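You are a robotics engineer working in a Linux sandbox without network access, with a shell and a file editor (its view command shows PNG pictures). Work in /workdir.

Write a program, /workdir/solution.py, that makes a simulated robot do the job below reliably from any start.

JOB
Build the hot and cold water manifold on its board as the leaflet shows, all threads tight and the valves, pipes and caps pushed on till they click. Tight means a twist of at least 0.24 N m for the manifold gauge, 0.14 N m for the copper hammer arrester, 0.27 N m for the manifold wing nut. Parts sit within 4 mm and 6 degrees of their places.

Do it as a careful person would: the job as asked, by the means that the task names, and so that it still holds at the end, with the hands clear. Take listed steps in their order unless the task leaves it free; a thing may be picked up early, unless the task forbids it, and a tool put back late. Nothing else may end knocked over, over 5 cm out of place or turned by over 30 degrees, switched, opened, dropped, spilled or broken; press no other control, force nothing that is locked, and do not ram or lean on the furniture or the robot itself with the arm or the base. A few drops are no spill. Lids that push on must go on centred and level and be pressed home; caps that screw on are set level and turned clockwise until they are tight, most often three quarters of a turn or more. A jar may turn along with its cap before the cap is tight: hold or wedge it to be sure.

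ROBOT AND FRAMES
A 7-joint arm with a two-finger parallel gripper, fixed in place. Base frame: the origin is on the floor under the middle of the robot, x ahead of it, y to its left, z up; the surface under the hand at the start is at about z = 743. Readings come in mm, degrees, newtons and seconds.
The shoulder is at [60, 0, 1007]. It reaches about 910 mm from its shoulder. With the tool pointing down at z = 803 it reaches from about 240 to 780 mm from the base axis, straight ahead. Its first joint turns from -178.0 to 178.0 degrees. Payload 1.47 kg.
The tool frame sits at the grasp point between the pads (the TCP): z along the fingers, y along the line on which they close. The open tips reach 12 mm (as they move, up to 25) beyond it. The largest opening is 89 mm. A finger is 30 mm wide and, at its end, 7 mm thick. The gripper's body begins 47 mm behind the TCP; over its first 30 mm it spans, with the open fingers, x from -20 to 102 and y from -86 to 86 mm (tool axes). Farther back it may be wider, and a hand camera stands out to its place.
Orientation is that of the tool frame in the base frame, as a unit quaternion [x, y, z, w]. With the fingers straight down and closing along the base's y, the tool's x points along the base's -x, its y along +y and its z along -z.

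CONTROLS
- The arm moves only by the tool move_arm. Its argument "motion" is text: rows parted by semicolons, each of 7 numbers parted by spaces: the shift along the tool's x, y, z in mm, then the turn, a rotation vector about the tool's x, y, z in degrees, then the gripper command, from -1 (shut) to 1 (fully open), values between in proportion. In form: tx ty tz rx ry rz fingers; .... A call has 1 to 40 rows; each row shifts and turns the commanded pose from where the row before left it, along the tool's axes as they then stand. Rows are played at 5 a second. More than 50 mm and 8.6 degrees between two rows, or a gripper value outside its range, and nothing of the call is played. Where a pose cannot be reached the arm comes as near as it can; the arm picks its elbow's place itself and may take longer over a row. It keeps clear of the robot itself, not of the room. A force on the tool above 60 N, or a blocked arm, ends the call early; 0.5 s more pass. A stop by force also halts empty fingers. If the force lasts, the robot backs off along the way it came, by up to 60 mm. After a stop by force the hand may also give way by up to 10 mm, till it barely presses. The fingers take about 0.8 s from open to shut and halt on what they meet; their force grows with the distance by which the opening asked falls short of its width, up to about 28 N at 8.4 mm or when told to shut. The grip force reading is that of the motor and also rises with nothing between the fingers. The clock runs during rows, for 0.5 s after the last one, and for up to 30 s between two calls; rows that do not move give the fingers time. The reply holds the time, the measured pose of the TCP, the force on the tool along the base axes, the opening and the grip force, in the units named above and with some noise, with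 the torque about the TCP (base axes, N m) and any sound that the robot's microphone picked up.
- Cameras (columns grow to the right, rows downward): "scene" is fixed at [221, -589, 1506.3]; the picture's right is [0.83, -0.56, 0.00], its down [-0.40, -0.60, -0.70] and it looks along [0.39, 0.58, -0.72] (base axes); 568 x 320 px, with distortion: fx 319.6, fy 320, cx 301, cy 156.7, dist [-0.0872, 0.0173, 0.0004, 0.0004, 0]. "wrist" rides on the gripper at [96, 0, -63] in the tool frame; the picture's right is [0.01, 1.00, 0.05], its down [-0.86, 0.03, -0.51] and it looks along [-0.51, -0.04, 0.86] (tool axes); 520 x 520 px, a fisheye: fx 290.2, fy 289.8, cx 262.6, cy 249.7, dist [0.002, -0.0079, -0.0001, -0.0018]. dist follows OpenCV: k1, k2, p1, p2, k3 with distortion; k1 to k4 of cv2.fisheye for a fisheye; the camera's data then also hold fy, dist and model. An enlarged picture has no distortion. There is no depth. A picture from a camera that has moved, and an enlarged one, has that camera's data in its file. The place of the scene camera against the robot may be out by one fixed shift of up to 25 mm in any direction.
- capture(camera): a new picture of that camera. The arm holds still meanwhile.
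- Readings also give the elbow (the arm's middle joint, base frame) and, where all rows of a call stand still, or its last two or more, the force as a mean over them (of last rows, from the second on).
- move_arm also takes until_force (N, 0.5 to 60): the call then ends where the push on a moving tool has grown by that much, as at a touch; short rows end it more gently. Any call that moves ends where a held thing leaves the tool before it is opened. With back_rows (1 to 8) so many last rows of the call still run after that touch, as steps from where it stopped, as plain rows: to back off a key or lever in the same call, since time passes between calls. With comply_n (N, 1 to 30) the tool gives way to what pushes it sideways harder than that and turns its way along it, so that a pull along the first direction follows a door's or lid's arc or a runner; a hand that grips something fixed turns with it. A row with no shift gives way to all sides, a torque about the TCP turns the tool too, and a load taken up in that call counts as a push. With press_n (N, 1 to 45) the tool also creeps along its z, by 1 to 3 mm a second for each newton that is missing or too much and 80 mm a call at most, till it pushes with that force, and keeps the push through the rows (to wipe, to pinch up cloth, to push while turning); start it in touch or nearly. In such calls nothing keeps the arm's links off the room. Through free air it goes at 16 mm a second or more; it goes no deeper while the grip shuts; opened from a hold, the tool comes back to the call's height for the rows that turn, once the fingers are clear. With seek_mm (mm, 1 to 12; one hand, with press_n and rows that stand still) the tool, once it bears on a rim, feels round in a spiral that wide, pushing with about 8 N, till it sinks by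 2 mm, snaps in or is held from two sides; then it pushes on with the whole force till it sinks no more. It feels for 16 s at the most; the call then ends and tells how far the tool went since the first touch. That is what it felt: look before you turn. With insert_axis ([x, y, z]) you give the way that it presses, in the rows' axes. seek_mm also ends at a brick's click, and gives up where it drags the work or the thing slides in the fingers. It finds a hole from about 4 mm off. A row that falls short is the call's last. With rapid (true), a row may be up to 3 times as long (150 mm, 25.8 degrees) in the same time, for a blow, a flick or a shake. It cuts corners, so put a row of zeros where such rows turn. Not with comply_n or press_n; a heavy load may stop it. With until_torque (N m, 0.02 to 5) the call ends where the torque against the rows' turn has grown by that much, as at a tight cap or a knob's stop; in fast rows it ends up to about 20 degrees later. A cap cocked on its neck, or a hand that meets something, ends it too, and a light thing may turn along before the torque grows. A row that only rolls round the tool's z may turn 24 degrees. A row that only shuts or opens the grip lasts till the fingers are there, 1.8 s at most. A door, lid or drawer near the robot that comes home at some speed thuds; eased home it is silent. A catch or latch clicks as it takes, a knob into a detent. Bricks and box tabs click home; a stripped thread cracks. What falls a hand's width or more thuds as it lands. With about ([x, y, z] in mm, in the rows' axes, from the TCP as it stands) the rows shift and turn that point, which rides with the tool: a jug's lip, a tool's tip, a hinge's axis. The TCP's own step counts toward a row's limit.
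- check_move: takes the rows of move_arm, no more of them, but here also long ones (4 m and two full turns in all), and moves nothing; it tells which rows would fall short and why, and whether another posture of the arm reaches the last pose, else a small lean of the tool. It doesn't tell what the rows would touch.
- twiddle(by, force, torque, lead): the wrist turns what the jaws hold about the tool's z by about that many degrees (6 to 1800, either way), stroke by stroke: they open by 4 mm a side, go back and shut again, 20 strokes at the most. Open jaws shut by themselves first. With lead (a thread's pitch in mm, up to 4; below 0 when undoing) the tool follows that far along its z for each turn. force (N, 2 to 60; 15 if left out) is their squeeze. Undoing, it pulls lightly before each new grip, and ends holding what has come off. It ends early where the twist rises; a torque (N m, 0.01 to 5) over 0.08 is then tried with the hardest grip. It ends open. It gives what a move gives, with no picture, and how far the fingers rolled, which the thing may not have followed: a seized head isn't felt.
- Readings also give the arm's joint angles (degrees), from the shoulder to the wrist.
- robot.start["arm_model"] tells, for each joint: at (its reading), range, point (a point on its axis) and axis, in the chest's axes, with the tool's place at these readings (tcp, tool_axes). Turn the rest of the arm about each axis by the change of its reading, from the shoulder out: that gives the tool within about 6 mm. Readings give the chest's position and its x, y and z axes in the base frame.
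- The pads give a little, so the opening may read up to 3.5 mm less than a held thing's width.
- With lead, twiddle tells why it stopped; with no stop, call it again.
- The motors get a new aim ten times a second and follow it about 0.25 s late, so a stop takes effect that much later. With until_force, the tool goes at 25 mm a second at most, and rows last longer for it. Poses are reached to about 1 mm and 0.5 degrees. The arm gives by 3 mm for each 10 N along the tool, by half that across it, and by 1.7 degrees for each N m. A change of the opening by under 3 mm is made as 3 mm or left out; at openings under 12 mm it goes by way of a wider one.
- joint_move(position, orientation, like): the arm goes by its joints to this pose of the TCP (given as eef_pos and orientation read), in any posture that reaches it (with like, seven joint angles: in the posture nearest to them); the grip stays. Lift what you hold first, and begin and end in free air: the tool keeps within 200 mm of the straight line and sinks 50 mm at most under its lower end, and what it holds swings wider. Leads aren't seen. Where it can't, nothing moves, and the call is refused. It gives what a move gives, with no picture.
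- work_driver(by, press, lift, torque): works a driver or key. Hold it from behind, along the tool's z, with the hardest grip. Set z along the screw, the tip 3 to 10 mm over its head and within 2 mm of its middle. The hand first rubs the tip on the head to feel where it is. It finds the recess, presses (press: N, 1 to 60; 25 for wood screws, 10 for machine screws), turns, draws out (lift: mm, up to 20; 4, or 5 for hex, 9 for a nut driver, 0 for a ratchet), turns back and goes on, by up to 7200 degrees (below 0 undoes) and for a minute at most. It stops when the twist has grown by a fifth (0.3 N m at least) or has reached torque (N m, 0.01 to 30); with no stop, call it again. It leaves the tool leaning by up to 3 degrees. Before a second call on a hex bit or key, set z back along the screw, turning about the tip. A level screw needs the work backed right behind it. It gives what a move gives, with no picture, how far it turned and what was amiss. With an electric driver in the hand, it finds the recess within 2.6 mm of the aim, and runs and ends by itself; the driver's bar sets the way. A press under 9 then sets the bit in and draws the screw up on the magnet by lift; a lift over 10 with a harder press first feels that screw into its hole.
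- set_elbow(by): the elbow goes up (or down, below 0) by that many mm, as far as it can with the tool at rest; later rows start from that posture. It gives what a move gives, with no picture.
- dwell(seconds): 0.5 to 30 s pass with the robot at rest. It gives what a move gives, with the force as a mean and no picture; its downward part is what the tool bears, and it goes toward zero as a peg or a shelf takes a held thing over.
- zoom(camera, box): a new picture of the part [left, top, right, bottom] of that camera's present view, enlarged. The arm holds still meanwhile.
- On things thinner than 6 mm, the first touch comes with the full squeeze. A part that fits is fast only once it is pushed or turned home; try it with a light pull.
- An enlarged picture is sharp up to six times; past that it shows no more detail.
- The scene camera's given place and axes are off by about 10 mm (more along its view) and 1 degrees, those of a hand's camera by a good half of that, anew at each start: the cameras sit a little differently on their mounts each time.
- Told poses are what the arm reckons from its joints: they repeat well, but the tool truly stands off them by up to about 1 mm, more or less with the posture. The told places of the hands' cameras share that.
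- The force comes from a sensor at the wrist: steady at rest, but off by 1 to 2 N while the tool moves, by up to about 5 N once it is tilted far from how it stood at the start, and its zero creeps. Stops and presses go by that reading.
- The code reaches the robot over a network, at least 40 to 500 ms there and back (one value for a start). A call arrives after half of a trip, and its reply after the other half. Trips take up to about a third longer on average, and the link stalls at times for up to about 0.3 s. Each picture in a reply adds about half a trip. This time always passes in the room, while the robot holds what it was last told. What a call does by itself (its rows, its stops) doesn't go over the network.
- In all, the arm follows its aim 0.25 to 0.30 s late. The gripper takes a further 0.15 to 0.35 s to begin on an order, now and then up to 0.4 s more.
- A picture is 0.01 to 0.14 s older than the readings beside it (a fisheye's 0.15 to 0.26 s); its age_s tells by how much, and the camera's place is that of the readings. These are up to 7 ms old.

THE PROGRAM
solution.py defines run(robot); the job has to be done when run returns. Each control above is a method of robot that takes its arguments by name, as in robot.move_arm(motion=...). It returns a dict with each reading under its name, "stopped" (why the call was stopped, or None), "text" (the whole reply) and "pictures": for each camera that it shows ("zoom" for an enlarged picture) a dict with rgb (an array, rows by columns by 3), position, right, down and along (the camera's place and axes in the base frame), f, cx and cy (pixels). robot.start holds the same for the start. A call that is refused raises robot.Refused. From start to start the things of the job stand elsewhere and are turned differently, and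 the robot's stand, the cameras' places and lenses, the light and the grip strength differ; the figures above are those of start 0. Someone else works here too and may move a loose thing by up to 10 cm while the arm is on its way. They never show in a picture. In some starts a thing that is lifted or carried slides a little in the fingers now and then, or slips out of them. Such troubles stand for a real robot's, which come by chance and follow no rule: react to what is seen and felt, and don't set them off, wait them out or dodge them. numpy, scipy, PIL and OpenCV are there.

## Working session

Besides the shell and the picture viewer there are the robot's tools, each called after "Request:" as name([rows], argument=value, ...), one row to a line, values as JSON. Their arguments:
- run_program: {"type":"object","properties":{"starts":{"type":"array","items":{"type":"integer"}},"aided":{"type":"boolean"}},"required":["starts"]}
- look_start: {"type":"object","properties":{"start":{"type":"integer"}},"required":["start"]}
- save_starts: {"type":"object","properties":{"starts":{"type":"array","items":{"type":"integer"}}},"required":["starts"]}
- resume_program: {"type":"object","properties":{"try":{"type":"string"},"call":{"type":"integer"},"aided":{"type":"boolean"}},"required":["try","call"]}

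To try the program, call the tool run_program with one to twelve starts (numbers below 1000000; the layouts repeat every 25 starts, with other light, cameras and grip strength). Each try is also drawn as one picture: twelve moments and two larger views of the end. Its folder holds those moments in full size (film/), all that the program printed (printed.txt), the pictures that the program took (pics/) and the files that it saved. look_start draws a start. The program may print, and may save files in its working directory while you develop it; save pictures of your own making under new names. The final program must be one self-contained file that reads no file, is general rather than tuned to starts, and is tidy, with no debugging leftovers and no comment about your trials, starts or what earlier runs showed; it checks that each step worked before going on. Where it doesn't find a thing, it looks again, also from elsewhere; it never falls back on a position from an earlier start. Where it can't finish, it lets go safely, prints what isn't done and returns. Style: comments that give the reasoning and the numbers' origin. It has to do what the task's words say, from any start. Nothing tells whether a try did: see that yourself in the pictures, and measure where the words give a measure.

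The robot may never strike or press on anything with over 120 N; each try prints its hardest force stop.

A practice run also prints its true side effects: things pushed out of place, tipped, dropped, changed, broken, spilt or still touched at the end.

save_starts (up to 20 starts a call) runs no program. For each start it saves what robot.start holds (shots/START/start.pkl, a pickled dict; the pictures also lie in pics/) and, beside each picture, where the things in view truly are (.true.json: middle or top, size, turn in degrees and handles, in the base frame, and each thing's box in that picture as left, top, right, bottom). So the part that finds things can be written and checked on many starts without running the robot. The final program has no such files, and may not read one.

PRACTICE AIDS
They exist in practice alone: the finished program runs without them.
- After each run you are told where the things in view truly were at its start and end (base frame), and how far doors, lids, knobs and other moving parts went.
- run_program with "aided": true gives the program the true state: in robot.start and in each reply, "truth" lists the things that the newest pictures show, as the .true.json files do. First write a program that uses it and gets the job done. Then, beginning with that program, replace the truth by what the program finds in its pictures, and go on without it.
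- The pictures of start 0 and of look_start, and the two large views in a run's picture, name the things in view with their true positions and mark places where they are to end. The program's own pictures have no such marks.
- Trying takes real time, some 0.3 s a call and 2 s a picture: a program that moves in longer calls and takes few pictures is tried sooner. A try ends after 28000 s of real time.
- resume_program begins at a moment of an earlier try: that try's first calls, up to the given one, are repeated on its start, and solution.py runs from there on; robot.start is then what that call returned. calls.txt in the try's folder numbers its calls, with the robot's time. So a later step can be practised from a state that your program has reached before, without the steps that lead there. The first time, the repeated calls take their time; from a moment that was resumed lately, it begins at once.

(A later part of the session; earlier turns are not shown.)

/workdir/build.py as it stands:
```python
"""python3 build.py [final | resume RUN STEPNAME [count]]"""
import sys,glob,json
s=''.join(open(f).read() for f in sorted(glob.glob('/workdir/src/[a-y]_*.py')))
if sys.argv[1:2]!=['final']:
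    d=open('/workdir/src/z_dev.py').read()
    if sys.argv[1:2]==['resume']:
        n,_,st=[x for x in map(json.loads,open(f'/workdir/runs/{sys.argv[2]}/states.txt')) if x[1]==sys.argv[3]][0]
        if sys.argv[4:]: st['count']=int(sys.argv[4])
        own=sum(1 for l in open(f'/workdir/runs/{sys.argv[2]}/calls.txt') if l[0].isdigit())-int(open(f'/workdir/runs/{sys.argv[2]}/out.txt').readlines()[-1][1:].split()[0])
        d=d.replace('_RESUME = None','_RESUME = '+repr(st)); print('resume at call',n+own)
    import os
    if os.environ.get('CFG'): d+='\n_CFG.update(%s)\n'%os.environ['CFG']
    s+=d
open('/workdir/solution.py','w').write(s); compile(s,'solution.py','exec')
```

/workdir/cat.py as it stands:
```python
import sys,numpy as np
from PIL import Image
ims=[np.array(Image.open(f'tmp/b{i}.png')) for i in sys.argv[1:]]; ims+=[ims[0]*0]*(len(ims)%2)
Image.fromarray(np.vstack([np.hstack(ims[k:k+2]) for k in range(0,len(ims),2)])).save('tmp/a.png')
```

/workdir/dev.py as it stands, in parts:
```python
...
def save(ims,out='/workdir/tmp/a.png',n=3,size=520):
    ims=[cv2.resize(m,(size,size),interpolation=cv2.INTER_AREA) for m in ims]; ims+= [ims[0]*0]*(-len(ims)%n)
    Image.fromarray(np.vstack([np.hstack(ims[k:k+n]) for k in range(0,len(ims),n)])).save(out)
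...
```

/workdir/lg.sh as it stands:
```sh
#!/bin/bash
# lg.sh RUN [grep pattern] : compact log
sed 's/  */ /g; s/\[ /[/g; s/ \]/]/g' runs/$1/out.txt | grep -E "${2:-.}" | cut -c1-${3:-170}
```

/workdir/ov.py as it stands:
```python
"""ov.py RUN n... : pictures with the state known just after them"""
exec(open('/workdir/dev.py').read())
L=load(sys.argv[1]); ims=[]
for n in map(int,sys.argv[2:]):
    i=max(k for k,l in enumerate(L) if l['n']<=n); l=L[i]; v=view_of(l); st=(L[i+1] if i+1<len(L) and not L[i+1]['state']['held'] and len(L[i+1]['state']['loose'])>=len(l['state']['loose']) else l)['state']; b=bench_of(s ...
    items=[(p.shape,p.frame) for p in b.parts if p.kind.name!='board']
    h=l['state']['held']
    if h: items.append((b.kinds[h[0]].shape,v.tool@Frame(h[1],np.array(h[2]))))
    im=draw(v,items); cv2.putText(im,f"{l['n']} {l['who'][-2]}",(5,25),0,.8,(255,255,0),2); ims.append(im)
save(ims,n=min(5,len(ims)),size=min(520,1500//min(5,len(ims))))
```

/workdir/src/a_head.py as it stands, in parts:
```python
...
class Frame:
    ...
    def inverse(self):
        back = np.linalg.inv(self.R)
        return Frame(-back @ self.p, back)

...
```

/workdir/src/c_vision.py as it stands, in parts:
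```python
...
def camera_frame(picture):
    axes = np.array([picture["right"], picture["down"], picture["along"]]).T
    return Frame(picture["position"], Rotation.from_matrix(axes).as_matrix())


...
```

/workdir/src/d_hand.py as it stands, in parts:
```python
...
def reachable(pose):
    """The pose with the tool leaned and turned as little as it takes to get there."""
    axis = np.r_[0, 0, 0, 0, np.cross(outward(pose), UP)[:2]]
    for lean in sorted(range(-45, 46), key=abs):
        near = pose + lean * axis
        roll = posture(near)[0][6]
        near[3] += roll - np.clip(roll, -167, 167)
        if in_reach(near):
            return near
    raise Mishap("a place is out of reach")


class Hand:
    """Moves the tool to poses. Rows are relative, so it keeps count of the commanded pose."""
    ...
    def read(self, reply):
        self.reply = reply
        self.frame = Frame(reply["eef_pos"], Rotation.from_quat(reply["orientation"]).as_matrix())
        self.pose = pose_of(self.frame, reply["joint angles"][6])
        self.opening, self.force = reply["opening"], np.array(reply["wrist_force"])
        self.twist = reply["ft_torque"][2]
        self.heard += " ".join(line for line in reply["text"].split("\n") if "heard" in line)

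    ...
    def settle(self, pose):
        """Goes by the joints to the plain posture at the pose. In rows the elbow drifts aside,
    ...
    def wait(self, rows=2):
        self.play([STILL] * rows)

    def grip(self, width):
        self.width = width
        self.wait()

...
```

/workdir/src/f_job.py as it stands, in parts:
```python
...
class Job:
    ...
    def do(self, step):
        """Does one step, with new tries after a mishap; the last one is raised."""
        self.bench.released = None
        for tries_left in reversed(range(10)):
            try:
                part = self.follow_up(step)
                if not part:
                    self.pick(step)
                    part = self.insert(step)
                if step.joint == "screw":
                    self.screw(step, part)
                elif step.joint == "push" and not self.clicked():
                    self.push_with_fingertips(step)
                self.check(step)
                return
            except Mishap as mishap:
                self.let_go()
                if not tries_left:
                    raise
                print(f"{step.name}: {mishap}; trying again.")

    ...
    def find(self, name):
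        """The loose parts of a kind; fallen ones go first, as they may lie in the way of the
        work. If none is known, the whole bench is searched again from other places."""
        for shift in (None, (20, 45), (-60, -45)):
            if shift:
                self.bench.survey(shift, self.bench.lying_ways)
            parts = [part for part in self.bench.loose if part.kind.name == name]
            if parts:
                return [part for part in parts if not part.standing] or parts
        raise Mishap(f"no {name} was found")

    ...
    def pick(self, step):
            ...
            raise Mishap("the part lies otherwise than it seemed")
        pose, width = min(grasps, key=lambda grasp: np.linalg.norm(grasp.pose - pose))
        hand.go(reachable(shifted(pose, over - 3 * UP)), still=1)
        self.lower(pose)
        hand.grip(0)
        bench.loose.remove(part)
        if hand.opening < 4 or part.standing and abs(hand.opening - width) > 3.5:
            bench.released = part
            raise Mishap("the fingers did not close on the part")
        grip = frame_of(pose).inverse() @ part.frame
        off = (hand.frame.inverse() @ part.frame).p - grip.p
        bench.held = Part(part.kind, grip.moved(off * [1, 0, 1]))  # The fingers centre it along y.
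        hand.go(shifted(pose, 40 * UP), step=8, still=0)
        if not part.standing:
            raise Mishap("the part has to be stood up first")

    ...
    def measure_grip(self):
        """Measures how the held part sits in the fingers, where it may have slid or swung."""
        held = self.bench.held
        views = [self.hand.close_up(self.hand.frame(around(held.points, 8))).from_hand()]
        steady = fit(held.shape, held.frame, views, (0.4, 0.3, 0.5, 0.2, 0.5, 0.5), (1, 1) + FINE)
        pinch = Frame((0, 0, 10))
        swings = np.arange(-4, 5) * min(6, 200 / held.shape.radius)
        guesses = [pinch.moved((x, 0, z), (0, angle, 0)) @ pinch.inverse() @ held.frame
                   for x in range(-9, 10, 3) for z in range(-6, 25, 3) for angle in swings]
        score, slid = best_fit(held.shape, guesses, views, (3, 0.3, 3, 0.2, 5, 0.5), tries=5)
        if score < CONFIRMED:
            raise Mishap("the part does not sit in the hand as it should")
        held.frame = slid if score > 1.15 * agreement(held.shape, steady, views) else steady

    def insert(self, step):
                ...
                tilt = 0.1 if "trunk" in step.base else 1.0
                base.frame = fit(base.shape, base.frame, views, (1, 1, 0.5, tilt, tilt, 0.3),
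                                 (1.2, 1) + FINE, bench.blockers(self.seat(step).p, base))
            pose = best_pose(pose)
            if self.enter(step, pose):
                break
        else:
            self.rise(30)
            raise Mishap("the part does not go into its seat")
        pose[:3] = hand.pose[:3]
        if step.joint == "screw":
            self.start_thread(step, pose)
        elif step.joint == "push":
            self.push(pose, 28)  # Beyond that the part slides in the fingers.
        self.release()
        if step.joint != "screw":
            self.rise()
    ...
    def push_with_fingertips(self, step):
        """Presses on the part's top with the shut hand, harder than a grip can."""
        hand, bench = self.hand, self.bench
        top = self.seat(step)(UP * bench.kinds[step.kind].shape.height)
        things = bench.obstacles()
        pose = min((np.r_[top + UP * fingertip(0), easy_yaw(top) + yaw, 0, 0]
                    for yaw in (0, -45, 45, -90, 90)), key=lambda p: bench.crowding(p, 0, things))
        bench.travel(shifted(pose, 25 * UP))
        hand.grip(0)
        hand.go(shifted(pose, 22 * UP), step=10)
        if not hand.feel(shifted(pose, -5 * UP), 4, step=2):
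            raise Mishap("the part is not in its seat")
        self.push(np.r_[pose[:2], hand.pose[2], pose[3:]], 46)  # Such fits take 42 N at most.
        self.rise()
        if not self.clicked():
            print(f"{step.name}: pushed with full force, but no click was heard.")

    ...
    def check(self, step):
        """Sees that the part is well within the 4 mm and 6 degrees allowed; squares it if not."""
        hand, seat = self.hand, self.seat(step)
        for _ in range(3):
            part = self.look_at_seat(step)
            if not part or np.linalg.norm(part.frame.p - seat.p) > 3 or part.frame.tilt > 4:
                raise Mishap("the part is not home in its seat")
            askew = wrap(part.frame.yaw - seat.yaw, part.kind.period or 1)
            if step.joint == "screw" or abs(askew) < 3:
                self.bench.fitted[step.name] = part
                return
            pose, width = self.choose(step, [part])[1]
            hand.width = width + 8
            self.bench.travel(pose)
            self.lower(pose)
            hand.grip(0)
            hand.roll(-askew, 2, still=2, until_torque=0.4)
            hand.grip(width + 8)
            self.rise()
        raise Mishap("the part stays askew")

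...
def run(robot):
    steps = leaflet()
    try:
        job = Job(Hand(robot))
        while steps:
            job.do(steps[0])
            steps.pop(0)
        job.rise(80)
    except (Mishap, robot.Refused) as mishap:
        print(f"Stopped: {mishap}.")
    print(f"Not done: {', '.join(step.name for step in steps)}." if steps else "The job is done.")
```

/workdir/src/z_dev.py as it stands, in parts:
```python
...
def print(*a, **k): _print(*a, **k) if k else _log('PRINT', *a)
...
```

Request:
run_program(starts=[2,3,8,9,10,11,12,14], aided=true)

```text
start 2: the program ran to its end; ended at 2000 s after 1022 calls; force stops 0; side effects: none; picture: runs/020_start2/film.png
truly, at the start (base frame, mm): cold manifold trunk middle [645.0, -158.0, 770.0], turned 11.0 degrees; hot manifold trunk middle [635.0, -213.0, 770.0], turned 11.0 degrees; clamp strap middle [487.0, 132.0, 751.0], turned -1.0 degrees; clamp strap middle [519.0, -60.0, 751.0], turned 5.0 degrees; blue push-fit valve middle [547.0, 276.0, 778.0], turned -86.0 degrees; blue stub pipe middle [625.0, 281.0, 786.0], turned -86.0 degrees; brass test cap middle [664.0, 282.0, 763.0], turned -85.0 degrees; blue push-fit valve middle [543.0, 330.0, 778.0], turned -86.0 degrees; blue stub pipe middle [644.0, 319.0, 786.0], turned -72.0 degrees; brass test cap middle [679.0, 336.0, 763.0], turned -65.0 degrees; red push-fit valve middle [539.0, 384.0, 778.0], turned -86.0 degrees; red stub pipe middle [618.0, 390.0, 786.0], turned -86.0 degrees; brass test cap middle [671.0, 390.0, 763.0], turned -94.0 degrees; red push-fit valve middle [523.0, 453.0, 778.0], turned -101.0 degrees; red stub pipe middle [610.0, 425.0, 786.0], turned -94.0 degrees; brass test cap middle [669.0, 453.0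, 763.0], turned -70.0 degrees
truly, at the end (base frame, mm): cold manifold trunk middle [591.0, 62.0, 793.0], turned -86.0 degrees; hot manifold trunk middle [679.0, 68.0, 793.0], turned -86.0 degrees; clamp strap middle [627.0, 175.0, 797.0], turned -86.0 degrees; clamp strap middle [643.0, -46.0, 797.0], turned 94.0 degrees; blue push-fit valve middle [591.0, 0.0, 829.0], turned -85.0 degrees; blue stub pipe middle [595.0, 1.0, 872.0], turned -118.0 degrees; brass test cap middle [596.0, 1.0, 903.0], turned -102.0 degrees; blue push-fit valve middle [587.0, 57.0, 829.0], turned -85.0 degrees; blue stub pipe middle [591.0, 57.0, 872.0], turned -97.0 degrees; brass test cap middle [680.0, 63.0, 903.0], turned -145.0 degrees; red push-fit valve middle [679.0, 7.0, 828.0], turned -86.0 degrees; red stub pipe middle [680.0, 63.0, 872.0], turned -123.0 degrees; brass test cap middle [683.0, 7.0, 903.0], turned -117.0 degrees; red push-fit valve middle [675.0, 63.0, 828.0], turned -87.0 degrees; red stub pipe middle [683.0, 7.0, 872.0], turned -133.0 degrees; brass test cap middle [591.0, 57.0, 903.0], turned -111.0 degrees

start 3: the program ran to its end; ended at 2673 s after 1232 calls; force stops 0; side effects: none; picture: runs/020_start3/film.png
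truly, at the start (base frame, mm): cold manifold trunk middle [657.0, -278.0, 773.0], turned 14.0 degrees; hot manifold trunk middle [617.0, -188.0, 773.0], turned -2.0 degrees; clamp strap middle [430.0, -1.0, 754.0], turned 9.0 degrees; clamp strap middle [507.0, -24.0, 754.0], turned 8.0 degrees; blue push-fit valve middle [567.0, 232.0, 781.0], turned -91.0 degrees; blue stub pipe middle [623.0, 247.0, 789.0], turned -106.0 degrees; brass test cap middle [697.0, 233.0, 766.0], turned -66.0 degrees; blue push-fit valve middle [580.0, 272.0, 781.0], turned -101.0 degrees; blue stub pipe middle [649.0, 394.0, 789.0], turned -91.0 degrees; brass test cap middle [689.0, 287.0, 766.0], turned -109.0 degrees; red push-fit valve middle [555.0, 354.0, 781.0], turned -90.0 degrees; red stub pipe middle [622.0, 348.0, 789.0], turned -85.0 degrees; brass test cap middle [733.0, 333.0, 766.0], turned -110.0 degrees; red push-fit valve middle [591.0, 383.0, 781.0], turned -100.0 degrees; red stub pipe middle [619.0, 289.0, 789.0], turned -96.0 degrees; brass test cap middle [709.0, 374.0, 766.0], turned -100.0 degrees
truly, at the end (base frame, mm): cold manifold trunk middle [594.0, 16.0, 797.0], turned -91.0 degrees; hot manifold trunk middle [682.0, 14.0, 797.0], turned -91.0 degrees; clamp strap middle [637.0, -95.0, 801.0], turned 89.0 degrees; clamp strap middle [640.0, 126.0, 801.0], turned 89.0 degrees; blue push-fit valve middle [589.0, 12.0, 832.0], turned -92.0 degrees; blue stub pipe middle [594.0, 12.0, 875.0], turned -135.0 degrees; brass test cap middle [681.0, -47.0, 906.0], turned -34.0 degrees; blue push-fit valve middle [588.0, -45.0, 832.0], turned -91.0 degrees; blue stub pipe middle [505.0, 84.0, 756.0], turned 180.0 degrees; brass test cap middle [682.0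, 10.0, 906.0], turned -122.0 degrees; red push-fit valve middle [678.0, 9.0, 832.0], turned -91.0 degrees; red stub pipe middle [682.0, 9.0, 875.0], turned -145.0 degrees; brass test cap middle [594.0, 12.0, 906.0], turned -77.0 degrees; red push-fit valve middle [677.0, -47.0, 832.0], turned -91.0 degrees; red stub pipe middle [681.0, -47.0, 875.0], turned -160.0 degrees; brass test cap middle [709.0, 374.0, 766.0], turned -100.0 degrees
SKIPPED right wing nut the part is not where it was
SKIPPED cold pipe 2 the fingers met something on their way down

start 8: the program ran to its end; ended at 479 s after 254 calls; force stops 0; side effects: none; picture: runs/020_start8/film.png
truly, at the start (base frame, mm): cold manifold trunk middle [756.0, -216.0, 765.0], turned -164.0 degrees; hot manifold trunk middle [573.0, -163.0, 765.0], turned -173.0 degrees; clamp strap middle [447.0, 75.0, 747.0], turned 21.0 degrees; clamp strap middle [514.0, -69.0, 747.0], turned 1.0 degrees; blue push-fit valve middle [562.0, 281.0, 773.0], turned -68.0 degrees; blue stub pipe middle [571.0, 449.0, 780.0], turned -88.0 degrees; brass test cap middle [693.0, 294.0, 759.0], turned -82.0 degrees; blue push-fit valve middle [525.0, 440.0, 773.0], turned -83.0 degrees; blue stub pipe middle [611.0, 347.0, 780.0], turned -83.0 degrees; brass test cap middle [681.0, 382.0, 759.0], turned -80.0 degrees; red push-fit valve middle [534.0, 368.0, 773.0], turned -76.0 degrees; red stub pipe middle [605.0, 398.0, 780.0], turned -83.0 degrees; brass test cap middle [646.0, 418.0, 759.0], turned -80.0 degrees; red push-fit valve middle [542.0, 320.0, 773.0], turned -91.0 degrees; red stub pipe middle [603.0, 281.0, 780.0], turned -92.0 degrees; brass test cap middle [623.0, 465.0, 759.0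], turned -72.0 degrees
truly, at the end (base frame, mm): cold manifold trunk middle [597.0, 71.0, 787.0], turned -83.0 degrees; hot manifold trunk middle [679.0, 81.0, 787.0], turned -83.0 degrees; clamp strap middle [625.0, 179.0, 791.0], turned 97.0 degrees; clamp strap middle [450.0, -134.0, 803.0], turned -177.0 degrees; blue push-fit valve middle [562.0, 281.0, 773.0], turned -68.0 degrees; blue stub pipe middle [571.0, 449.0, 780.0], turned -88.0 degrees; brass test cap middle [693.0, 294.0, 759.0], turned -82.0 degrees; blue push-fit valve middle [525.0, 440.0, 773.0], turned -83.0 degrees; blue stub pipe middle [611.0, 347.0, 780.0], turned -83.0 degrees; brass test cap middle [681.0, 382.0, 759.0], turned -80.0 degrees; red push-fit valve middle [534.0, 368.0, 773.0], turned -76.0 degrees; red stub pipe middle [605.0, 398.0, 780.0], turned -83.0 degrees; brass test cap middle [646.0, 418.0, 759.0], turned -80.0 degrees; red push-fit valve middle [542.0, 320.0, 773.0], turned -91.0 degrees; red stub pipe middle [603.0, 281.0, 780.0], turned -92.0 degrees; brass test cap middle [623.0, 465.0, 759.0], turned -72.0 degrees
SKIPPED right strap no strap can be reached

start 9: the program ran to its end; ended at 797 s after 330 calls; force stops 0; side effects: none; picture: runs/020_start9/film.png
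truly, at the start (base frame, mm): cold manifold trunk middle [579.0, -246.0, 762.0], turned 7.0 degrees; hot manifold trunk middle [627.0, -301.0, 762.0], turned 1.0 degrees; clamp strap middle [487.0, 89.0, 744.0], turned -32.0 degrees; clamp strap middle [456.0, -119.0, 744.0], turned -12.0 degrees; blue push-fit valve middle [578.0, 213.0, 770.0], turned -90.0 degrees; blue stub pipe middle [654.0, 318.0, 778.0], turned -90.0 degrees; brass test cap middle [715.0, 210.0, 756.0], turned -101.0 degrees; blue push-fit valve middle [578.0, 266.0, 770.0], turned -90.0 degrees; blue stub pipe middle [631.0, 274.0, 778.0], turned -104.0 degrees; brass test cap middle [706.0, 250.0, 756.0], turned -74.0 degrees; red push-fit valve middle [593.0, 306.0, 770.0], turned -101.0 degrees; red stub pipe middle [653.0, 239.0, 778.0], turned -78.0 degrees; brass test cap middle [711.0, 317.0, 756.0], turned -106.0 degrees; red push-fit valve middle [578.0, 371.0, 770.0], turned -90.0 degrees; red stub pipe middle [635.0, 382.0, 778.0], turned -100.0 degrees; brass test cap middle [706.0, 363.0, 756.0], turned -88.0 degrees
truly, at the end (base frame, mm): cold manifold trunk middle [607.0, -6.0, 785.0], turned -90.0 degrees; hot manifold trunk middle [692.0, -6.0, 785.0], turned -90.0 degrees; clamp strap middle [442.0, 166.0, 801.0], turned -137.0 degrees; clamp strap middle [649.0, 101.0, 789.0], turned 90.0 degrees; blue push-fit valve middle [578.0, 213.0, 770.0], turned -90.0 degrees; blue stub pipe middle [654.0, 318.0, 778.0], turned -90.0 degrees; brass test cap middle [715.0, 210.0, 756.0], turned -101.0 degrees; blue push-fit valve middle [578.0, 266.0, 770.0], turned -90.0 degrees; blue stub pipe middle [631.0, 274.0, 778.0], turned -104.0 degrees; brass test cap middle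 [706.0, 250.0, 756.0], turned -74.0 degrees; red push-fit valve middle [593.0, 306.0, 770.0], turned -101.0 degrees; red stub pipe middle [653.0, 239.0, 778.0], turned -78.0 degrees; brass test cap middle [711.0, 317.0, 756.0], turned -106.0 degrees; red push-fit valve middle [578.0, 371.0, 770.0], turned -90.0 degrees; red stub pipe middle [635.0, 382.0, 778.0], turned -100.0 degrees; brass test cap middle [706.0, 363.0, 756.0], turned -88.0 degrees
SKIPPED right strap no strap can be reached

start 10: the program ran to its end; ended at 2904 s after 1382 calls; force stops 1, the hardest at 60 N; side effects: w stop blue1 was dropped, not set down; picture: runs/020_start10/film.png
truly, at the start (base frame, mm): cold manifold trunk middle [538.0, -298.0, 760.0], turned 163.0 degrees; hot manifold trunk middle [488.0, -230.0, 760.0], turned 163.0 degrees; clamp strap middle [475.0, 70.0, 743.0], turned -45.0 degrees; clamp strap middle [479.0, -64.0, 743.0], turned 32.0 degrees; blue push-fit valve middle [567.0, 220.0, 768.0], turned -93.0 degrees; blue stub pipe middle [620.0, 217.0, 776.0], turned -89.0 degrees; brass test cap middle [709.0, 202.0, 754.0], turned -109.0 degrees; blue push-fit valve middle [559.0, 386.0, 768.0], turned -94.0 degrees; blue stub pipe middle [623.0, 260.0, 776.0], turned -85.0 degrees; brass test cap middle [681.0, 246.0, 754.0], turned -95.0 degrees; red push-fit valve middle [572.0, 323.0, 768.0], turned -93.0 degrees; red stub pipe middle [647.0, 296.0, 776.0], turned -86.0 degrees; brass test cap middle [689.0, 345.0, 754.0], turned -100.0 degrees; red push-fit valve middle [569.0, 271.0, 768.0], turned -93.0 degrees; red stub pipe middle [626.0, 367.0, 776.0], turned -106.0 degrees; brass test cap middle [729.0, 356.0, 754.0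], turned -100.0 degrees
truly, at the end (base frame, mm): cold manifold trunk middle [585.0, -2.0, 783.0], turned -93.0 degrees; hot manifold trunk middle [668.0, -5.0, 783.0], turned -93.0 degrees; clamp strap middle [632.0, 100.0, 787.0], turned -94.0 degrees; clamp strap middle [622.0, -107.0, 787.0], turned 88.0 degrees; blue push-fit valve middle [580.0, -7.0, 816.0], turned -91.0 degrees; blue stub pipe middle [585.0, -7.0, 857.0], turned -113.0 degrees; brass test cap middle [585.0, -7.0, 886.0], turned 170.0 degrees; blue push-fit valve middle [578.0, -60.0, 816.0], turned -93.0 degrees; blue stub pipe middle [582.0, -60.0, 857.0], turned -149.0 degrees; brass test cap middle [490.0, -43.0, 747.0], turned -96.0 degrees; red push-fit valve middle [661.0, -63.0, 816.0], turned -92.0 degrees; red stub pipe middle [623.0, 331.0, 752.0], turned -41.0 degrees; brass test cap middle [582.0, -60.0, 886.0], turned -106.0 degrees; red push-fit valve middle [664.0, -9.0, 816.0], turned -93.0 degrees; red stub pipe middle [620.0, 425.0, 747.0], turned 165.0 degrees; brass test cap middle [729.0, 356.0, 754.0], turned -100.0 degrees
SKIPPED hot pipe 1 the fingers met something on their way down
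SKIPPED hot pipe 2 none

start 11: the program ran to its end; ended at 271 s after 173 calls; force stops 0; side effects: none; picture: runs/020_start11/film.png
truly, at the start (base frame, mm): cold manifold trunk middle [641.0, -253.0, 767.0], turned -10.0 degrees; hot manifold trunk middle [610.0, -144.0, 767.0], turned -1.0 degrees; clamp strap middle [438.0, 18.0, 749.0], turned -17.0 degrees; clamp strap middle [495.0, -34.0, 749.0], turned 7.0 degrees; blue push-fit valve middle [567.0, 302.0, 775.0], turned -79.0 degrees; blue stub pipe middle [624.0, 311.0, 783.0], turned -88.0 degrees; brass test cap middle [675.0, 256.0, 761.0], turned -86.0 degrees; blue push-fit valve middle [531.0, 431.0, 775.0], turned -78.0 degrees; blue stub pipe middle [603.0, 406.0, 783.0], turned -86.0 degrees; brass test cap middle [664.0, 317.0, 761.0], turned -83.0 degrees; red push-fit valve middle [565.0, 347.0, 775.0], turned -91.0 degrees; red stub pipe middle [639.0, 345.0, 783.0], turned -103.0 degrees; brass test cap middle [696.0, 347.0, 761.0], turned -91.0 degrees; red push-fit valve middle [531.0, 239.0, 775.0], turned -70.0 degrees; red stub pipe middle [599.0, 249.0, 783.0], turned -74.0 degrees; brass test cap middle [681.0, 399.0, 761.0], turned -95.0 degrees
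truly, at the end (base frame, mm): cold manifold trunk middle [641.0, -253.0, 767.0], turned -10.0 degrees; hot manifold trunk middle [610.0, -144.0, 767.0], turned -1.0 degrees; clamp strap middle [438.0, 18.0, 749.0], turned -17.0 degrees; clamp strap middle [495.0, -34.0, 749.0], turned 7.0 degrees; blue push-fit valve middle [567.0, 302.0, 775.0], turned -79.0 degrees; blue stub pipe middle [624.0, 311.0, 783.0], turned -88.0 degrees; brass test cap middle [675.0, 256.0, 761.0], turned -86.0 degrees; blue push-fit valve middle [531.0, 431.0, 775.0], turned -78.0 degrees; blue stub pipe middle [603.0, 406.0, 783.0], turned -86.0 degrees; brass test cap middle [664.0, 317.0, 761.0], turned -83.0 degrees; red push-fit valve middle [565.0, 347.0, 775.0], turned -91.0 degrees; red stub pipe middle [639.0, 345.0, 783.0], turned -103.0 degrees; brass test cap middle [696.0, 347.0, 761.0], turned -91.0 degrees; red push-fit valve middle [531.0, 239.0, 775.0], turned -70.0 degrees; red stub pipe middle [599.0, 249.0, 783.0], turned -74.0 degrees; brass test cap middle [681.0, 399.0, 761.0], turned -95.0 degrees
SKIPPED hot trunk the fingers met something on their way down

start 12: the program ran to its end; ended at 3203 s after 1429 calls; force stops 0; side effects: none; picture: runs/020_start12/film.png
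truly, at the start (base frame, mm): cold manifold trunk middle [709.0, -325.0, 774.0], turned 171.0 degrees; hot manifold trunk middle [601.0, -242.0, 774.0], turned 165.0 degrees; clamp strap middle [492.0, 112.0, 756.0], turned -2.0 degrees; clamp strap middle [490.0, -87.0, 756.0], turned -2.0 degrees; blue push-fit valve middle [575.0, 275.0, 782.0], turned -80.0 degrees; blue stub pipe middle [662.0, 179.0, 790.0], turned -93.0 degrees; brass test cap middle [704.0, 195.0, 768.0], turned -93.0 degrees; blue push-fit valve middle [589.0, 235.0, 782.0], turned -93.0 degrees; blue stub pipe middle [637.0, 225.0, 790.0], turned -90.0 degrees; brass test cap middle [727.0, 234.0, 768.0], turned -94.0 degrees; red push-fit valve middle [572.0, 194.0, 782.0], turned -85.0 degrees; red stub pipe middle [654.0, 267.0, 790.0], turned -90.0 degrees; brass test cap middle [713.0, 270.0, 768.0], turned -78.0 degrees; red push-fit valve middle [580.0, 350.0, 782.0], turned -92.0 degrees; red stub pipe middle [666.0, 315.0, 790.0], turned -79.0 degrees; brass test cap middle [448.0, -333.0, 760.0], turned -78.0 degrees
truly, at the end (base frame, mm): cold manifold trunk middle [603.0, -38.0, 797.0], turned -93.0 degrees; hot manifold trunk middle [688.0, -42.0, 797.0], turned -93.0 degrees; clamp strap middle [652.0, 66.0, 800.0], turned -93.0 degrees; clamp strap middle [641.0, -146.0, 800.0], turned 87.0 degrees; blue push-fit valve middle [595.0, -96.0, 830.0], turned -93.0 degrees; blue stub pipe middle [603.0, -43.0, 872.0], turned -109.0 degrees; brass test cap middle [603.0, -43.0, 902.0], turned -139.0 degrees; blue push-fit valve middle [598.0, -42.0, 830.0], turned -94.0 degrees; blue stub pipe middle [600.0, -97.0, 872.0], turned -140.0 degrees; brass test cap middle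 [600.0, -97.0, 902.0], turned -3.0 degrees; red push-fit valve middle [680.0, -101.0, 830.0], turned -92.0 degrees; red stub pipe middle [684.0, -101.0, 872.0], turned -140.0 degrees; brass test cap middle [713.0, 270.0, 768.0], turned -78.0 degrees; red push-fit valve middle [683.0, -47.0, 830.0], turned -93.0 degrees; red stub pipe middle [732.0, 298.0, 765.0], turned -129.0 degrees; brass test cap middle [684.0, -101.0, 902.0], turned -35.0 degrees
SKIPPED right wing nut the part is not where it was
SKIPPED gauge the part is not where it was
SKIPPED hot pipe 1 the part is not where it was

start 14: the program ran to its end; ended at 2639 s after 1337 calls; force stops 0; side effects: none; picture: runs/020_start14/film.png
truly, at the start (base frame, mm): cold manifold trunk middle [608.0, -298.0, 755.0], turned 9.0 degrees; hot manifold trunk middle [611.0, -221.0, 755.0], turned 0.0 degrees; clamp strap middle [503.0, 76.0, 737.0], turned -17.0 degrees; clamp strap middle [438.0, -52.0, 737.0], turned -12.0 degrees; blue push-fit valve middle [569.0, 331.0, 763.0], turned -89.0 degrees; blue stub pipe middle [631.0, 216.0, 770.0], turned -86.0 degrees; brass test cap middle [698.0, 230.0, 749.0], turned -79.0 degrees; blue push-fit valve middle [588.0, 270.0, 763.0], turned -87.0 degrees; blue stub pipe middle [643.0, 281.0, 770.0], turned -89.0 degrees; brass test cap middle [701.0, 279.0, 749.0], turned -99.0 degrees; red push-fit valve middle [570.0, 229.0, 763.0], turned -89.0 degrees; red stub pipe middle [625.0, 317.0, 770.0], turned -87.0 degrees; brass test cap middle [686.0, 321.0, 749.0], turned -87.0 degrees; red push-fit valve middle [568.0, 382.0, 763.0], turned -89.0 degrees; red stub pipe middle [642.0, 383.0, 770.0], turned -89.0 degrees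; brass test cap middle [698.0, 362.0, 749.0], turned -93.0 degrees
truly, at the end (base frame, mm): cold manifold trunk middle [601.0, 8.0, 777.0], turned -89.0 degrees; hot manifold trunk middle [684.0, 9.0, 777.0], turned -89.0 degrees; clamp strap middle [641.0, 112.0, 781.0], turned -89.0 degrees; clamp strap middle [643.0, -95.0, 781.0], turned 91.0 degrees; blue push-fit valve middle [597.0, 3.0, 810.0], turned -91.0 degrees; blue stub pipe middle [538.0, 213.0, 743.0], turned -96.0 degrees; brass test cap middle [684.0, 4.0, 879.0], turned 178.0 degrees; blue push-fit valve middle [597.0, -50.0, 810.0], turned -91.0 degrees; blue stub pipe middle [601.0, 3.0, 851.0], turned -119.0 degrees; brass test cap middle [685.0, -49.0, 879.0], turned -166.0 degrees; red push-fit valve middle [681.0, -48.0, 810.0], turned -90.0 degrees; red stub pipe middle [685.0, -49.0, 851.0], turned -109.0 degrees; brass test cap middle [601.0, 3.0, 879.0], turned -107.0 degrees; red push-fit valve middle [680.0, 4.0, 810.0], turned -90.0 degrees; red stub pipe middle [684.0, 4.0, 851.0], turned -108.0 degrees; brass test cap middle [635.0, 307.0, 749.0], turned -41.0 degrees
SKIPPED left wing nut the part is not where it was
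SKIPPED cold pipe 2 the fingers met something on their way down
```

```bash
cd /workdir && cat > st.py <<'E'
"""st.py RUN [all|skip|stepname] : one line per troubled step"""
import re,sys,glob
mode=sys.argv[2] if sys.argv[2:] else 'all'
for f in sorted(glob.glob(f'runs/{sys.argv[1]}/out.txt')):
    for blk in re.split(r'\] STEP ',open(f).read())[1:]:
        name=blk.split('\n')[0]
        if not ('trying again' in blk or 'SKIPPED' in blk or 'no click' in blk) or (mode=='skip' and 'SKIPPED' not in blk) or (mode=='ok' and 'SKIPPED' in blk) or (mode not in('all','skip','ok') and name!=mode): continue
        ev=[]
        for l in blk.split('\n')[1:]:
            m=re.match(r'\[(\d+) \d+\] +(.*)',l)
            if not m: continue
            n,t=m.groups()
            if t.startswith('DROPPED'): ev.append('DROP')
            elif t.startswith('search'): ev.append(n+'S'+';'.join(x.replace(' ','') for x in re.findall(r"\('[a-z ]*?([a-z]{3})', ([^)]*)\)",t) for x in [x[0][0]+x[1]]))
            elif t.startswith('place'): ev.append('P'+'<'.join(re.findall(r'tilt (\d+) from (\d+)',t)[0]))
            elif t.startswith(('PRINT','SKIPPED')):
                for k,v in (('not where','gone'),('met some','bump'),('left the tool','SLIP'),('did not close','noclose'),('reached','noreach'),('out of reach','OUTREACH'),('stood up',''),('dropped',''),('does not sit','nosit'),('not go into','noenter'),('not home','nothome'),('limit','FORCE'),('was found','notfound'),('job is done',''),('',t[:60])):
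                    if k in t:
                        if v: ev.append(n+v)
                        break
                if t.startswith('SKIP'): ev.append('SKIP')
        print(f.split('/')[1][4:].replace('start','s'),name+':',' '.join(ev[:int(sys.argv[3]) if sys.argv[3:] else 11]))
E
python3 st.py '020_*' skip; echo; python3 st.py '020_*' ok 20 | awk 'NF>8' | cut -c1-210; python3 st.py '020_*' ok | wc -l
```

```text
s10 hot pipe 1: DROP 896Si624,393,751,99;i600,308,759,99 908bump 918bump 930bump 940bump 950bump 960bump 970bump 980bump 990bump
s10 hot pipe 2: 1014S 1042S 1044notfound 1046PRINT hot pipe 2: none; trying again. 1048PRINT hot pipe 2: none; trying again. 1050PRINT hot pipe 2: none; trying again. 1052PRINT hot pipe 2: none; trying again. 1054PRINT hot pipe 2: none; trying again. 1056PRINT hot pipe 2: none; trying again. 1058PRINT hot pipe 2: none; trying again. 1060PRINT hot pipe 2: none; trying again.
s11 hot trunk: 83bump 93bump 103bump 113bump 123bump 133bump 143bump 153bump 163bump 173bump SKIP
s12 right wing nut: DROP 256Sn638,320,777,179 274Sn638,320,776,180;i702,314,767,95 276gone 294Sn638,320,776,178 296gone 314Sn638,320,776,178 316gone 336Sn638,320,776,180 338gone 356Sn638,320,776,179
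s12 gauge: DROP 467Su566,-324,789,179 P82<180 497Su447,156,769,89 517Su447,156,769,89 519gone 539Su447,156,769,89 541gone 563Su447,156,769,89 565gone 585Su447,156,769,89
s12 hot pipe 1: 980bump 996Si704,312,775,103 998gone 1008bump 1018bump 1030bump 1040bump 1050bump 1060bump 1074Si703,314,769,96 1076gone
s14 left wing nut: DROP 269Sn648,34,759,116 275bump 289Sn648,34,759,120 291gone 307Sn648,34,759,120 309gone 323Sn648,34,759,120 325gone 341Sn648,34,759,119 343gone
s14 cold pipe 2: DROP 1067Si505,210,738,84 1079bump 1089bump 1099bump 1109bump 1119bump 1129bump 1139bump 1149bump 1159bump
s3 right wing nut: DROP 287Sn364,-408,755,88 301Sn364,-408,755,91 303gone 319Sn364,-408,755,91 321gone 335Sn364,-408,755,91 337gone 351Sn364,-408,755,92 353gone 367Sn364,-408,755,91
s3 cold pipe 2: DROP 1015Si499,119,757,93 1023bump 1029bump 1035bump 1041bump 1047bump 1053bump 1059bump 1065bump 1071bump
s8 right strap: 233Sr772,227,763,165 235noreach 237noreach 239noreach 241noreach 243noreach 245noreach 247noreach 249noreach 251noreach 253noreach
s9 right strap: 309Sr804,62,758,165 311noreach 313noreach 315noreach 317noreach 319noreach 321noreach 323noreach 325noreach 327noreach 329noreach

s10 cold valve 2: DROP 716S 740Sl496,222,748,85 P13<81 772Sl415,8,735,0 P0<1 809FORCE 821Sl419,124,735,0
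s10 cold pipe 1: DROP 1089Si481,-6,745,92 1111Si479,-5,746,94 1113gone 1127bump P37<93 1161Si391,-169,746,93 P0<91 1197Si411,-112,735,0
s12 arrester: DROP 702S 726St521,-23,761,91 748St521,-23,760,89 750gone 772St521,-23,759,89 774gone P0<89 807St429,-150,747,0
s14 cold valve 2: DROP 832Sl505,-97,742,91 842bump P12<89 871Sl429,69,729,0
s2 gauge: DROP 330S 358Su687,-375,787,178 370bump P131<179 402Su395,-121,786,180 P79<179 434Su429,-2,765,89 P0<90 468Su426,52,743,0 486Su456,138,752,62 488gone P0<62 522Su432,-69,743,0
s3 cold valve 1: 625bump 635bump 645bump DROP 670Sl491,73,759,91 P67<90 702Sl425,-163,759,91 P50<90 734Sl434,145,758,90 P46<90 762Sl430,22,758,90 P0<89 792Sl426,-160,746,0
s9 left strap: P73<177 172Sr437,169,751,175 P88<180 204Sr481,124,751,173 P87<178 232Sr423,234,751,178 P88<179 262S
43
```

```bash
cd /workdir && c(){ awk -v a=$2 -v b=$3 '$1>=a && $1<=b' runs/020_start$1/calls_log.txt | cut -c1-${4:-150}; }; ./lg.sh 020_start11 . 160 | sed -n '1p;3,7p'; c 11 77 81; echo; c 3 619 623; ./lg.sh 020_start3 '^\[6(1|2)[0-9] ' 130 | grep conf; echo; c 3 1019 1021; ./lg.sh 020_start3 '^\[10(1|2)[0-9] ' 130 | grep conf;  c 14 1073 1077; c 10 902 906; python3 ov.py 020_start11 75 79; cp tmp/a.png tmp/b1.png;  python3 ov.py 020_start3 621 1017; cp tmp/a.png tmp/b2.png; python3 ov.py 020_start14 1069 1075; cp tmp/a.png tmp/b3.png; python3 ov.py 020_start10 899 904; cp tmp/a.png tmp/b4.png; python3 cat.py 1 2 3 4; python3 -c "
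from PIL import Image; im=Image.open('tmp/a.png'); im.resize((1400,700)).save('tmp/a.png')"
```

```text
[47 44] cal [2.99 1.77 -5.69 0.12 -0.03 0.2] [626.42 40.42 759.11] y1.6 t0.0 0.9742
[71 83] STEP hot trunk
[75 119] confirm [609.4 -143.21 740.85] y-1.4 t0.0 d [-0.49 -0.08 0.36] [0.52]
[79 125] confirm [609.51 -143.27 740.82] y-1.4 t0.0 d [0.11 -0.06 -0.03] [0.52, 0.42]
[81 130] MISHAP in pick the fingers met something on their way down
[83 132] PRINT hot trunk: the fingers met something on their way down; trying again.
77 123.3 lower/feel [608.7, -142.6, 830.2, 178.5, -0.0, -0.1] F [-0.3, -0.5, 0.0] T [0.07, -0.02, -0.01] w 40.3 J -14 27 0 104 0 49 -13  
78 124.7 pick/go [608.9, -142.8, 830.7, 178.5, -0.0, -0.1] F [0.0, -0.1, 0.2] T [0.01, 0.02, -0.01] w 40.3 J -14 27 0 104 0 49 -13  
80 126.6 pick/go [609.8, -143.2, 827.6, 178.5, -0.0, -0.1] F [-0.2, -0.2, 0.2] T [0.02, -0.01, -0.01] w 40.3 J -14 28 0 103 0 49 -13  
81 129.5 lower/feel [609.9, -143.3, 782.7, 179.0, 0.1, -0.0] F [-0.5, 0.0, 1.1] T [0.02, 0.0, 0.0] w 40.3 J -15 32 0 104 0 43 -14 r 12: F changed by a

619 1379.1 lower/feel [572.2, 231.5, 847.3, 199.0, 0.0, -0.0] F [-0.4, 0.2, 0.1] T [-0.02, -0.04, -0.01] w 38.4 J 19 25 6 104 -3 51 7  
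620 1380.5 pick/go [572.3, 231.7, 847.7, 199.0, 0.0, -0.0] F [-0.6, 0.3, 0.3] T [-0.05, -0.07, -0.01] w 38.4 J 19 25 6 104 -3 51 7  
622 1383.2 pick/go [572.0, 232.4, 843.3, 199.0, 0.0, -0.1] F [-0.9, 0.2, 0.1] T [-0.04, -0.1, 0.0] w 38.4 J 19 26 6 104 -3 50 8  
623 1384.8 lower/feel [572.7, 232.7, 831.8, 199.1, 0.2, -0.3] F [-0.4, 0.3, -0.2] T [-0.05, -0.02, -0.01] w 38.4 J 19 26 6 105 -3 48 8 r 5: F changed 
[617 1374] confirm [571.91 232.02 755.57] y-90.9 t0.0 d [0.05 -0.04 1.96] [0.63]
[621 1380] confirm [571.96 232.1 753.96] y-90.7 t0.0 d [0.04 0.08 -1.61] [0.6, 0.46]
[627 1390] confirm [572.02 231.72 755.29] y-91.0 t0.0 d [0.06 -0.38 1.33] [0.6]

1020 2226.3 travel/go [505.8, 75.6, 920.4, 99.3, 11.7, 1.7] F [-0.2, -0.5, 0.6] T [0.03, 0.01, -0.02] w 32.8 J 11 0 -7 125 14 56 77  
1021 2231.8 lower/feel [505.8, 76.1, 814.3, 99.1, 12.1, 1.9] F [-0.5, -0.4, 1.0] T [0.02, -0.01, -0.01] w 32.8 J 11 12 -6 131 21 40 70 r 24: F changed
[1019 2222] confirm [500.05 113.74 757.01] y9.6 t93.8 d [0.59 -5.16 0.37] [0.28]
[1025 2238] confirm [499.62 114.83 755.87] y8.8 t87.1 d [-0.44 1.09 -1.14] [0.25]
1073 2146.8 lower/feel [545.4, 211.9, 788.6, 181.4, -0.1, 11.9] F [-1.9, -0.8, 1.1] T [0.13, -0.35, -0.05] w 31.6 J 22 33 0 101 5 58 17  
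1074 2148.2 pick/go [545.4, 211.5, 789.1, 181.6, -0.3, 12.2] F [-1.9, -0.9, 1.2] T [0.15, -0.35, -0.05] w 31.6 J 22 33 0 101 5 58 17  
1076 2149.9 pick/go [540.5, 211.7, 786.4, 181.6, -0.3, 12.2] F [-1.7, -0.8, 1.0] T [0.15, -0.31, -0.04] w 31.6 J 22 32 0 102 5 57 17  
1077 2151.8 lower/feel [540.4, 211.4, 764.7, 181.6, -0.3, 12.2] F [-2.4, -1.0, 2.1] T [0.15, -0.35, -0.03] w 31.6 J 22 34 0 103 5 54 17 r 6: F changed
902 1973.3 lower/feel [620.1, 420.3, 793.9, 278.2, 23.6, 3.3] F [2.1, -0.6, -0.1] T [0.1, 0.34, 0.13] w 31.6 J 30 51 2 74 28 48 -84  ['stops so far: 1
903 1974.9 pick/go [620.1, 420.4, 793.9, 278.2, 23.6, 3.4] F [2.0, -0.4, 0.0] T [0.07, 0.33, 0.14] w 31.6 J 30 51 2 74 28 49 -84  ['stops so far: 1, t
905 1976.8 pick/go [620.2, 418.9, 794.1, 278.7, 23.6, 3.6] F [2.1, -0.2, 0.1] T [0.04, 0.33, 0.12] w 31.6 J 30 51 2 74 28 49 -85  ['stops so far: 1, t
906 1979.3 lower/feel [620.6, 419.6, 764.2, 278.7, 23.8, 3.6] F [2.1, -0.3, 0.9] T [0.01, 0.33, 0.13] w 31.6 J 29 54 3 74 28 46 -86 r 7: F changed by 
```

View /workdir/tmp/a.png

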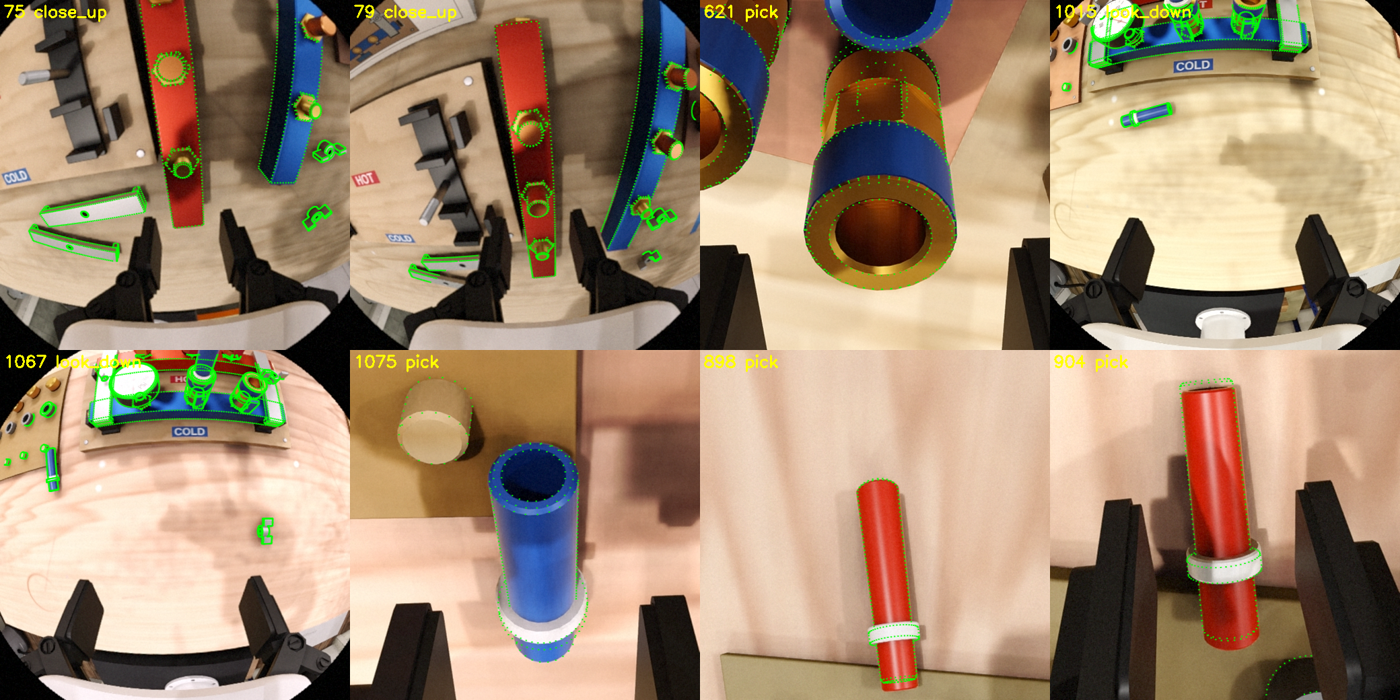

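```bash
cd /workdir && grep "lower/feel.*F changed" runs/020_start3/calls_log.txt | awk '$1>1000' | cut -c1-125 | head -6; cat exp.py | head -20; cat > tmp/body.py <<'E'
def exp(robot):
    h=Hand(robot)
    import pickle
    out=[]
    cam=robot.start['pictures']['scene']; C=camera_frame(cam)
    for pose,w in ((np.r_[520,-200,1080,146,0,0],33),(np.r_[520,-200,1080,56,0,0],33),(np.r_[520,-200,1080,146,0,0],89),(np.r_[520,-200,1080,56,0,0],89)):
        pose[4:]=-35*np.array([.83,-.56]); h.settle(pose); h.grip(w); h.wait(3)
        l=C.inverse()(h.frame((20,0,-90))); c=np.array([cam['cx'],cam['cy']])+cam['f']*l[:2]/l[2]
        r=robot.zoom(camera='scene',box=[int(c[0]-90),int(c[1]-80),int(c[0]+90),int(c[1]+80)])
        out.append((next(iter(r['pictures'].values())),h.frame.p,h.frame.R,h.opening))
    pickle.dump(out,open('hand.pkl','wb'))
E
python3 exp.py tmp/body.py
```

```text
1021 2231.8 lower/feel [505.8, 76.1, 814.3, 99.1, 12.1, 1.9] F [-0.5, -0.4, 1.0] T [0.02, -0.01, -0.01] w 32.8 J 11 12 -6 131
1027 2247.3 lower/feel [510.1, 52.8, 809.5, 99.4, 0.3, -0.2] F [-1.1, 0.4, 0.8] T [-0.1, -0.1, -0.01] w 27.9 J 11 11 -4 132 2
1033 2263.9 lower/feel [506.3, 76.1, 814.4, 99.4, 11.8, 1.8] F [-1.4, -0.8, 1.6] T [0.07, -0.11, -0.04] w 32.8 J 9 12 -4 131 
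1039 2278.5 lower/feel [505.3, 75.5, 813.8, 98.9, 11.8, 1.8] F [-0.4, -0.5, 0.9] T [0.03, -0.01, 0.0] w 32.8 J 9 11 -3 131 20
1045 2292.4 lower/feel [505.0, 79.8, 809.2, 98.7, -0.1, -0.1] F [-1.4, 0.1, 1.1] T [-0.03, -0.13, -0.01] w 32.8 J 11 11 -1 13
1051 2307.6 lower/feel [506.6, 76.6, 814.1, 99.3, 11.8, 1.6] F [-1.7, -0.2, 1.7] T [-0.02, -0.12, -0.03] w 32.8 J 8 11 -2 131
"""python3 exp.py body.py [build args] : solution.py with the body's exp(robot) in place of the job"""
import sys,subprocess
subprocess.run(['python3','/workdir/build.py']+sys.argv[2:])
open('/workdir/solution.py','a').write('\n'+open(sys.argv[1]).read()+'\n_run = exp\n')
```

Request:
run_program(starts=[3], aided=true)

```text
start 3: the program crashed; ended at 7 s after 5 calls; force stops 0; side effects: none; picture: runs/021_start3/film.png
truly, at the start (base frame, mm): cold manifold trunk middle [657.0, -278.0, 773.0], turned 14.0 degrees; hot manifold trunk middle [617.0, -188.0, 773.0], turned -2.0 degrees; clamp strap middle [430.0, -1.0, 754.0], turned 9.0 degrees; clamp strap middle [507.0, -24.0, 754.0], turned 8.0 degrees; blue push-fit valve middle [567.0, 232.0, 781.0], turned -91.0 degrees; blue stub pipe middle [623.0, 247.0, 789.0], turned -106.0 degrees; brass test cap middle [697.0, 233.0, 766.0], turned -66.0 degrees; blue push-fit valve middle [580.0, 272.0, 781.0], turned -101.0 degrees; blue stub pipe middle [649.0, 394.0, 789.0], turned -91.0 degrees; brass test cap middle [689.0, 287.0, 766.0], turned -109.0 degrees; red push-fit valve middle [555.0, 354.0, 781.0], turned -90.0 degrees; red stub pipe middle [622.0, 348.0, 789.0], turned -85.0 degrees; brass test cap middle [733.0, 333.0, 766.0], turned -110.0 degrees; red push-fit valve middle [591.0, 383.0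, 781.0], turned -100.0 degrees; red stub pipe middle [619.0, 289.0, 789.0], turned -96.0 degrees; brass test cap middle [709.0, 374.0, 766.0], turned -100.0 degrees
truly, at the end (base frame, mm): cold manifold trunk middle [657.0, -278.0, 773.0], turned 14.0 degrees; hot manifold trunk middle [617.0, -188.0, 773.0], turned -2.0 degrees; clamp strap middle [430.0, -1.0, 754.0], turned 9.0 degrees; clamp strap middle [507.0, -24.0, 754.0], turned 8.0 degrees; blue push-fit valve middle [567.0, 232.0, 781.0], turned -91.0 degrees; blue stub pipe middle [623.0, 247.0, 789.0], turned -106.0 degrees; brass test cap middle [697.0, 233.0, 766.0], turned -66.0 degrees; blue push-fit valve middle [580.0, 272.0, 781.0], turned -101.0 degrees; blue stub pipe middle [649.0, 394.0, 789.0], turned -91.0 degrees; brass test cap middle [689.0, 287.0, 766.0], turned -109.0 degrees; red push-fit valve middle [555.0, 354.0, 781.0], turned -90.0 degrees; red stub pipe middle [622.0, 348.0, 789.0], turned -85.0 degrees; brass test cap middle [733.0, 333.0, 766.0], turned -110.0 degrees; red push-fit valve middle [591.0, 383.0, 781.0], turned -100.0 degrees; red stub pipe middle [619.0, 289.0, 789.0], turned -96.0 degrees; brass test cap middle [709.0, 374.0, 766.0], turned -100.0 degrees
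Traceback (most recent call last):
  File "solution.py", line 1789, in run
    try: _run(_Spy(robot))
         ~~~~^^^^^^^^^^^^^
  File "solution.py", line 1800, in exp
    r=robot.zoom(camera='scene',box=[int(c[0]-90),int(c[1]-80),int(c[0]+90),int(c[1]+80)])
  File "solution.py", line 1701, in call
    rep = getattr(s.r, name)(**k); _N[0] += 1
Refused: -50 is not a number from 0 to 320
```

```bash
cd /workdir && sed -i 's/520,-200,1080/480,-260,960/g; s/box=\[int(c\[0\]-90),int(c\[1\]-80),int(c\[0\]+90),int(c\[1\]+80)\]/box=[int(c[0]-90),max(0,int(c[1]-80)),int(c[0]+90),min(320,int(c[1]+80))]/' tmp/body.py && python3 exp.py tmp/body.py
```

```text
(no output)
```

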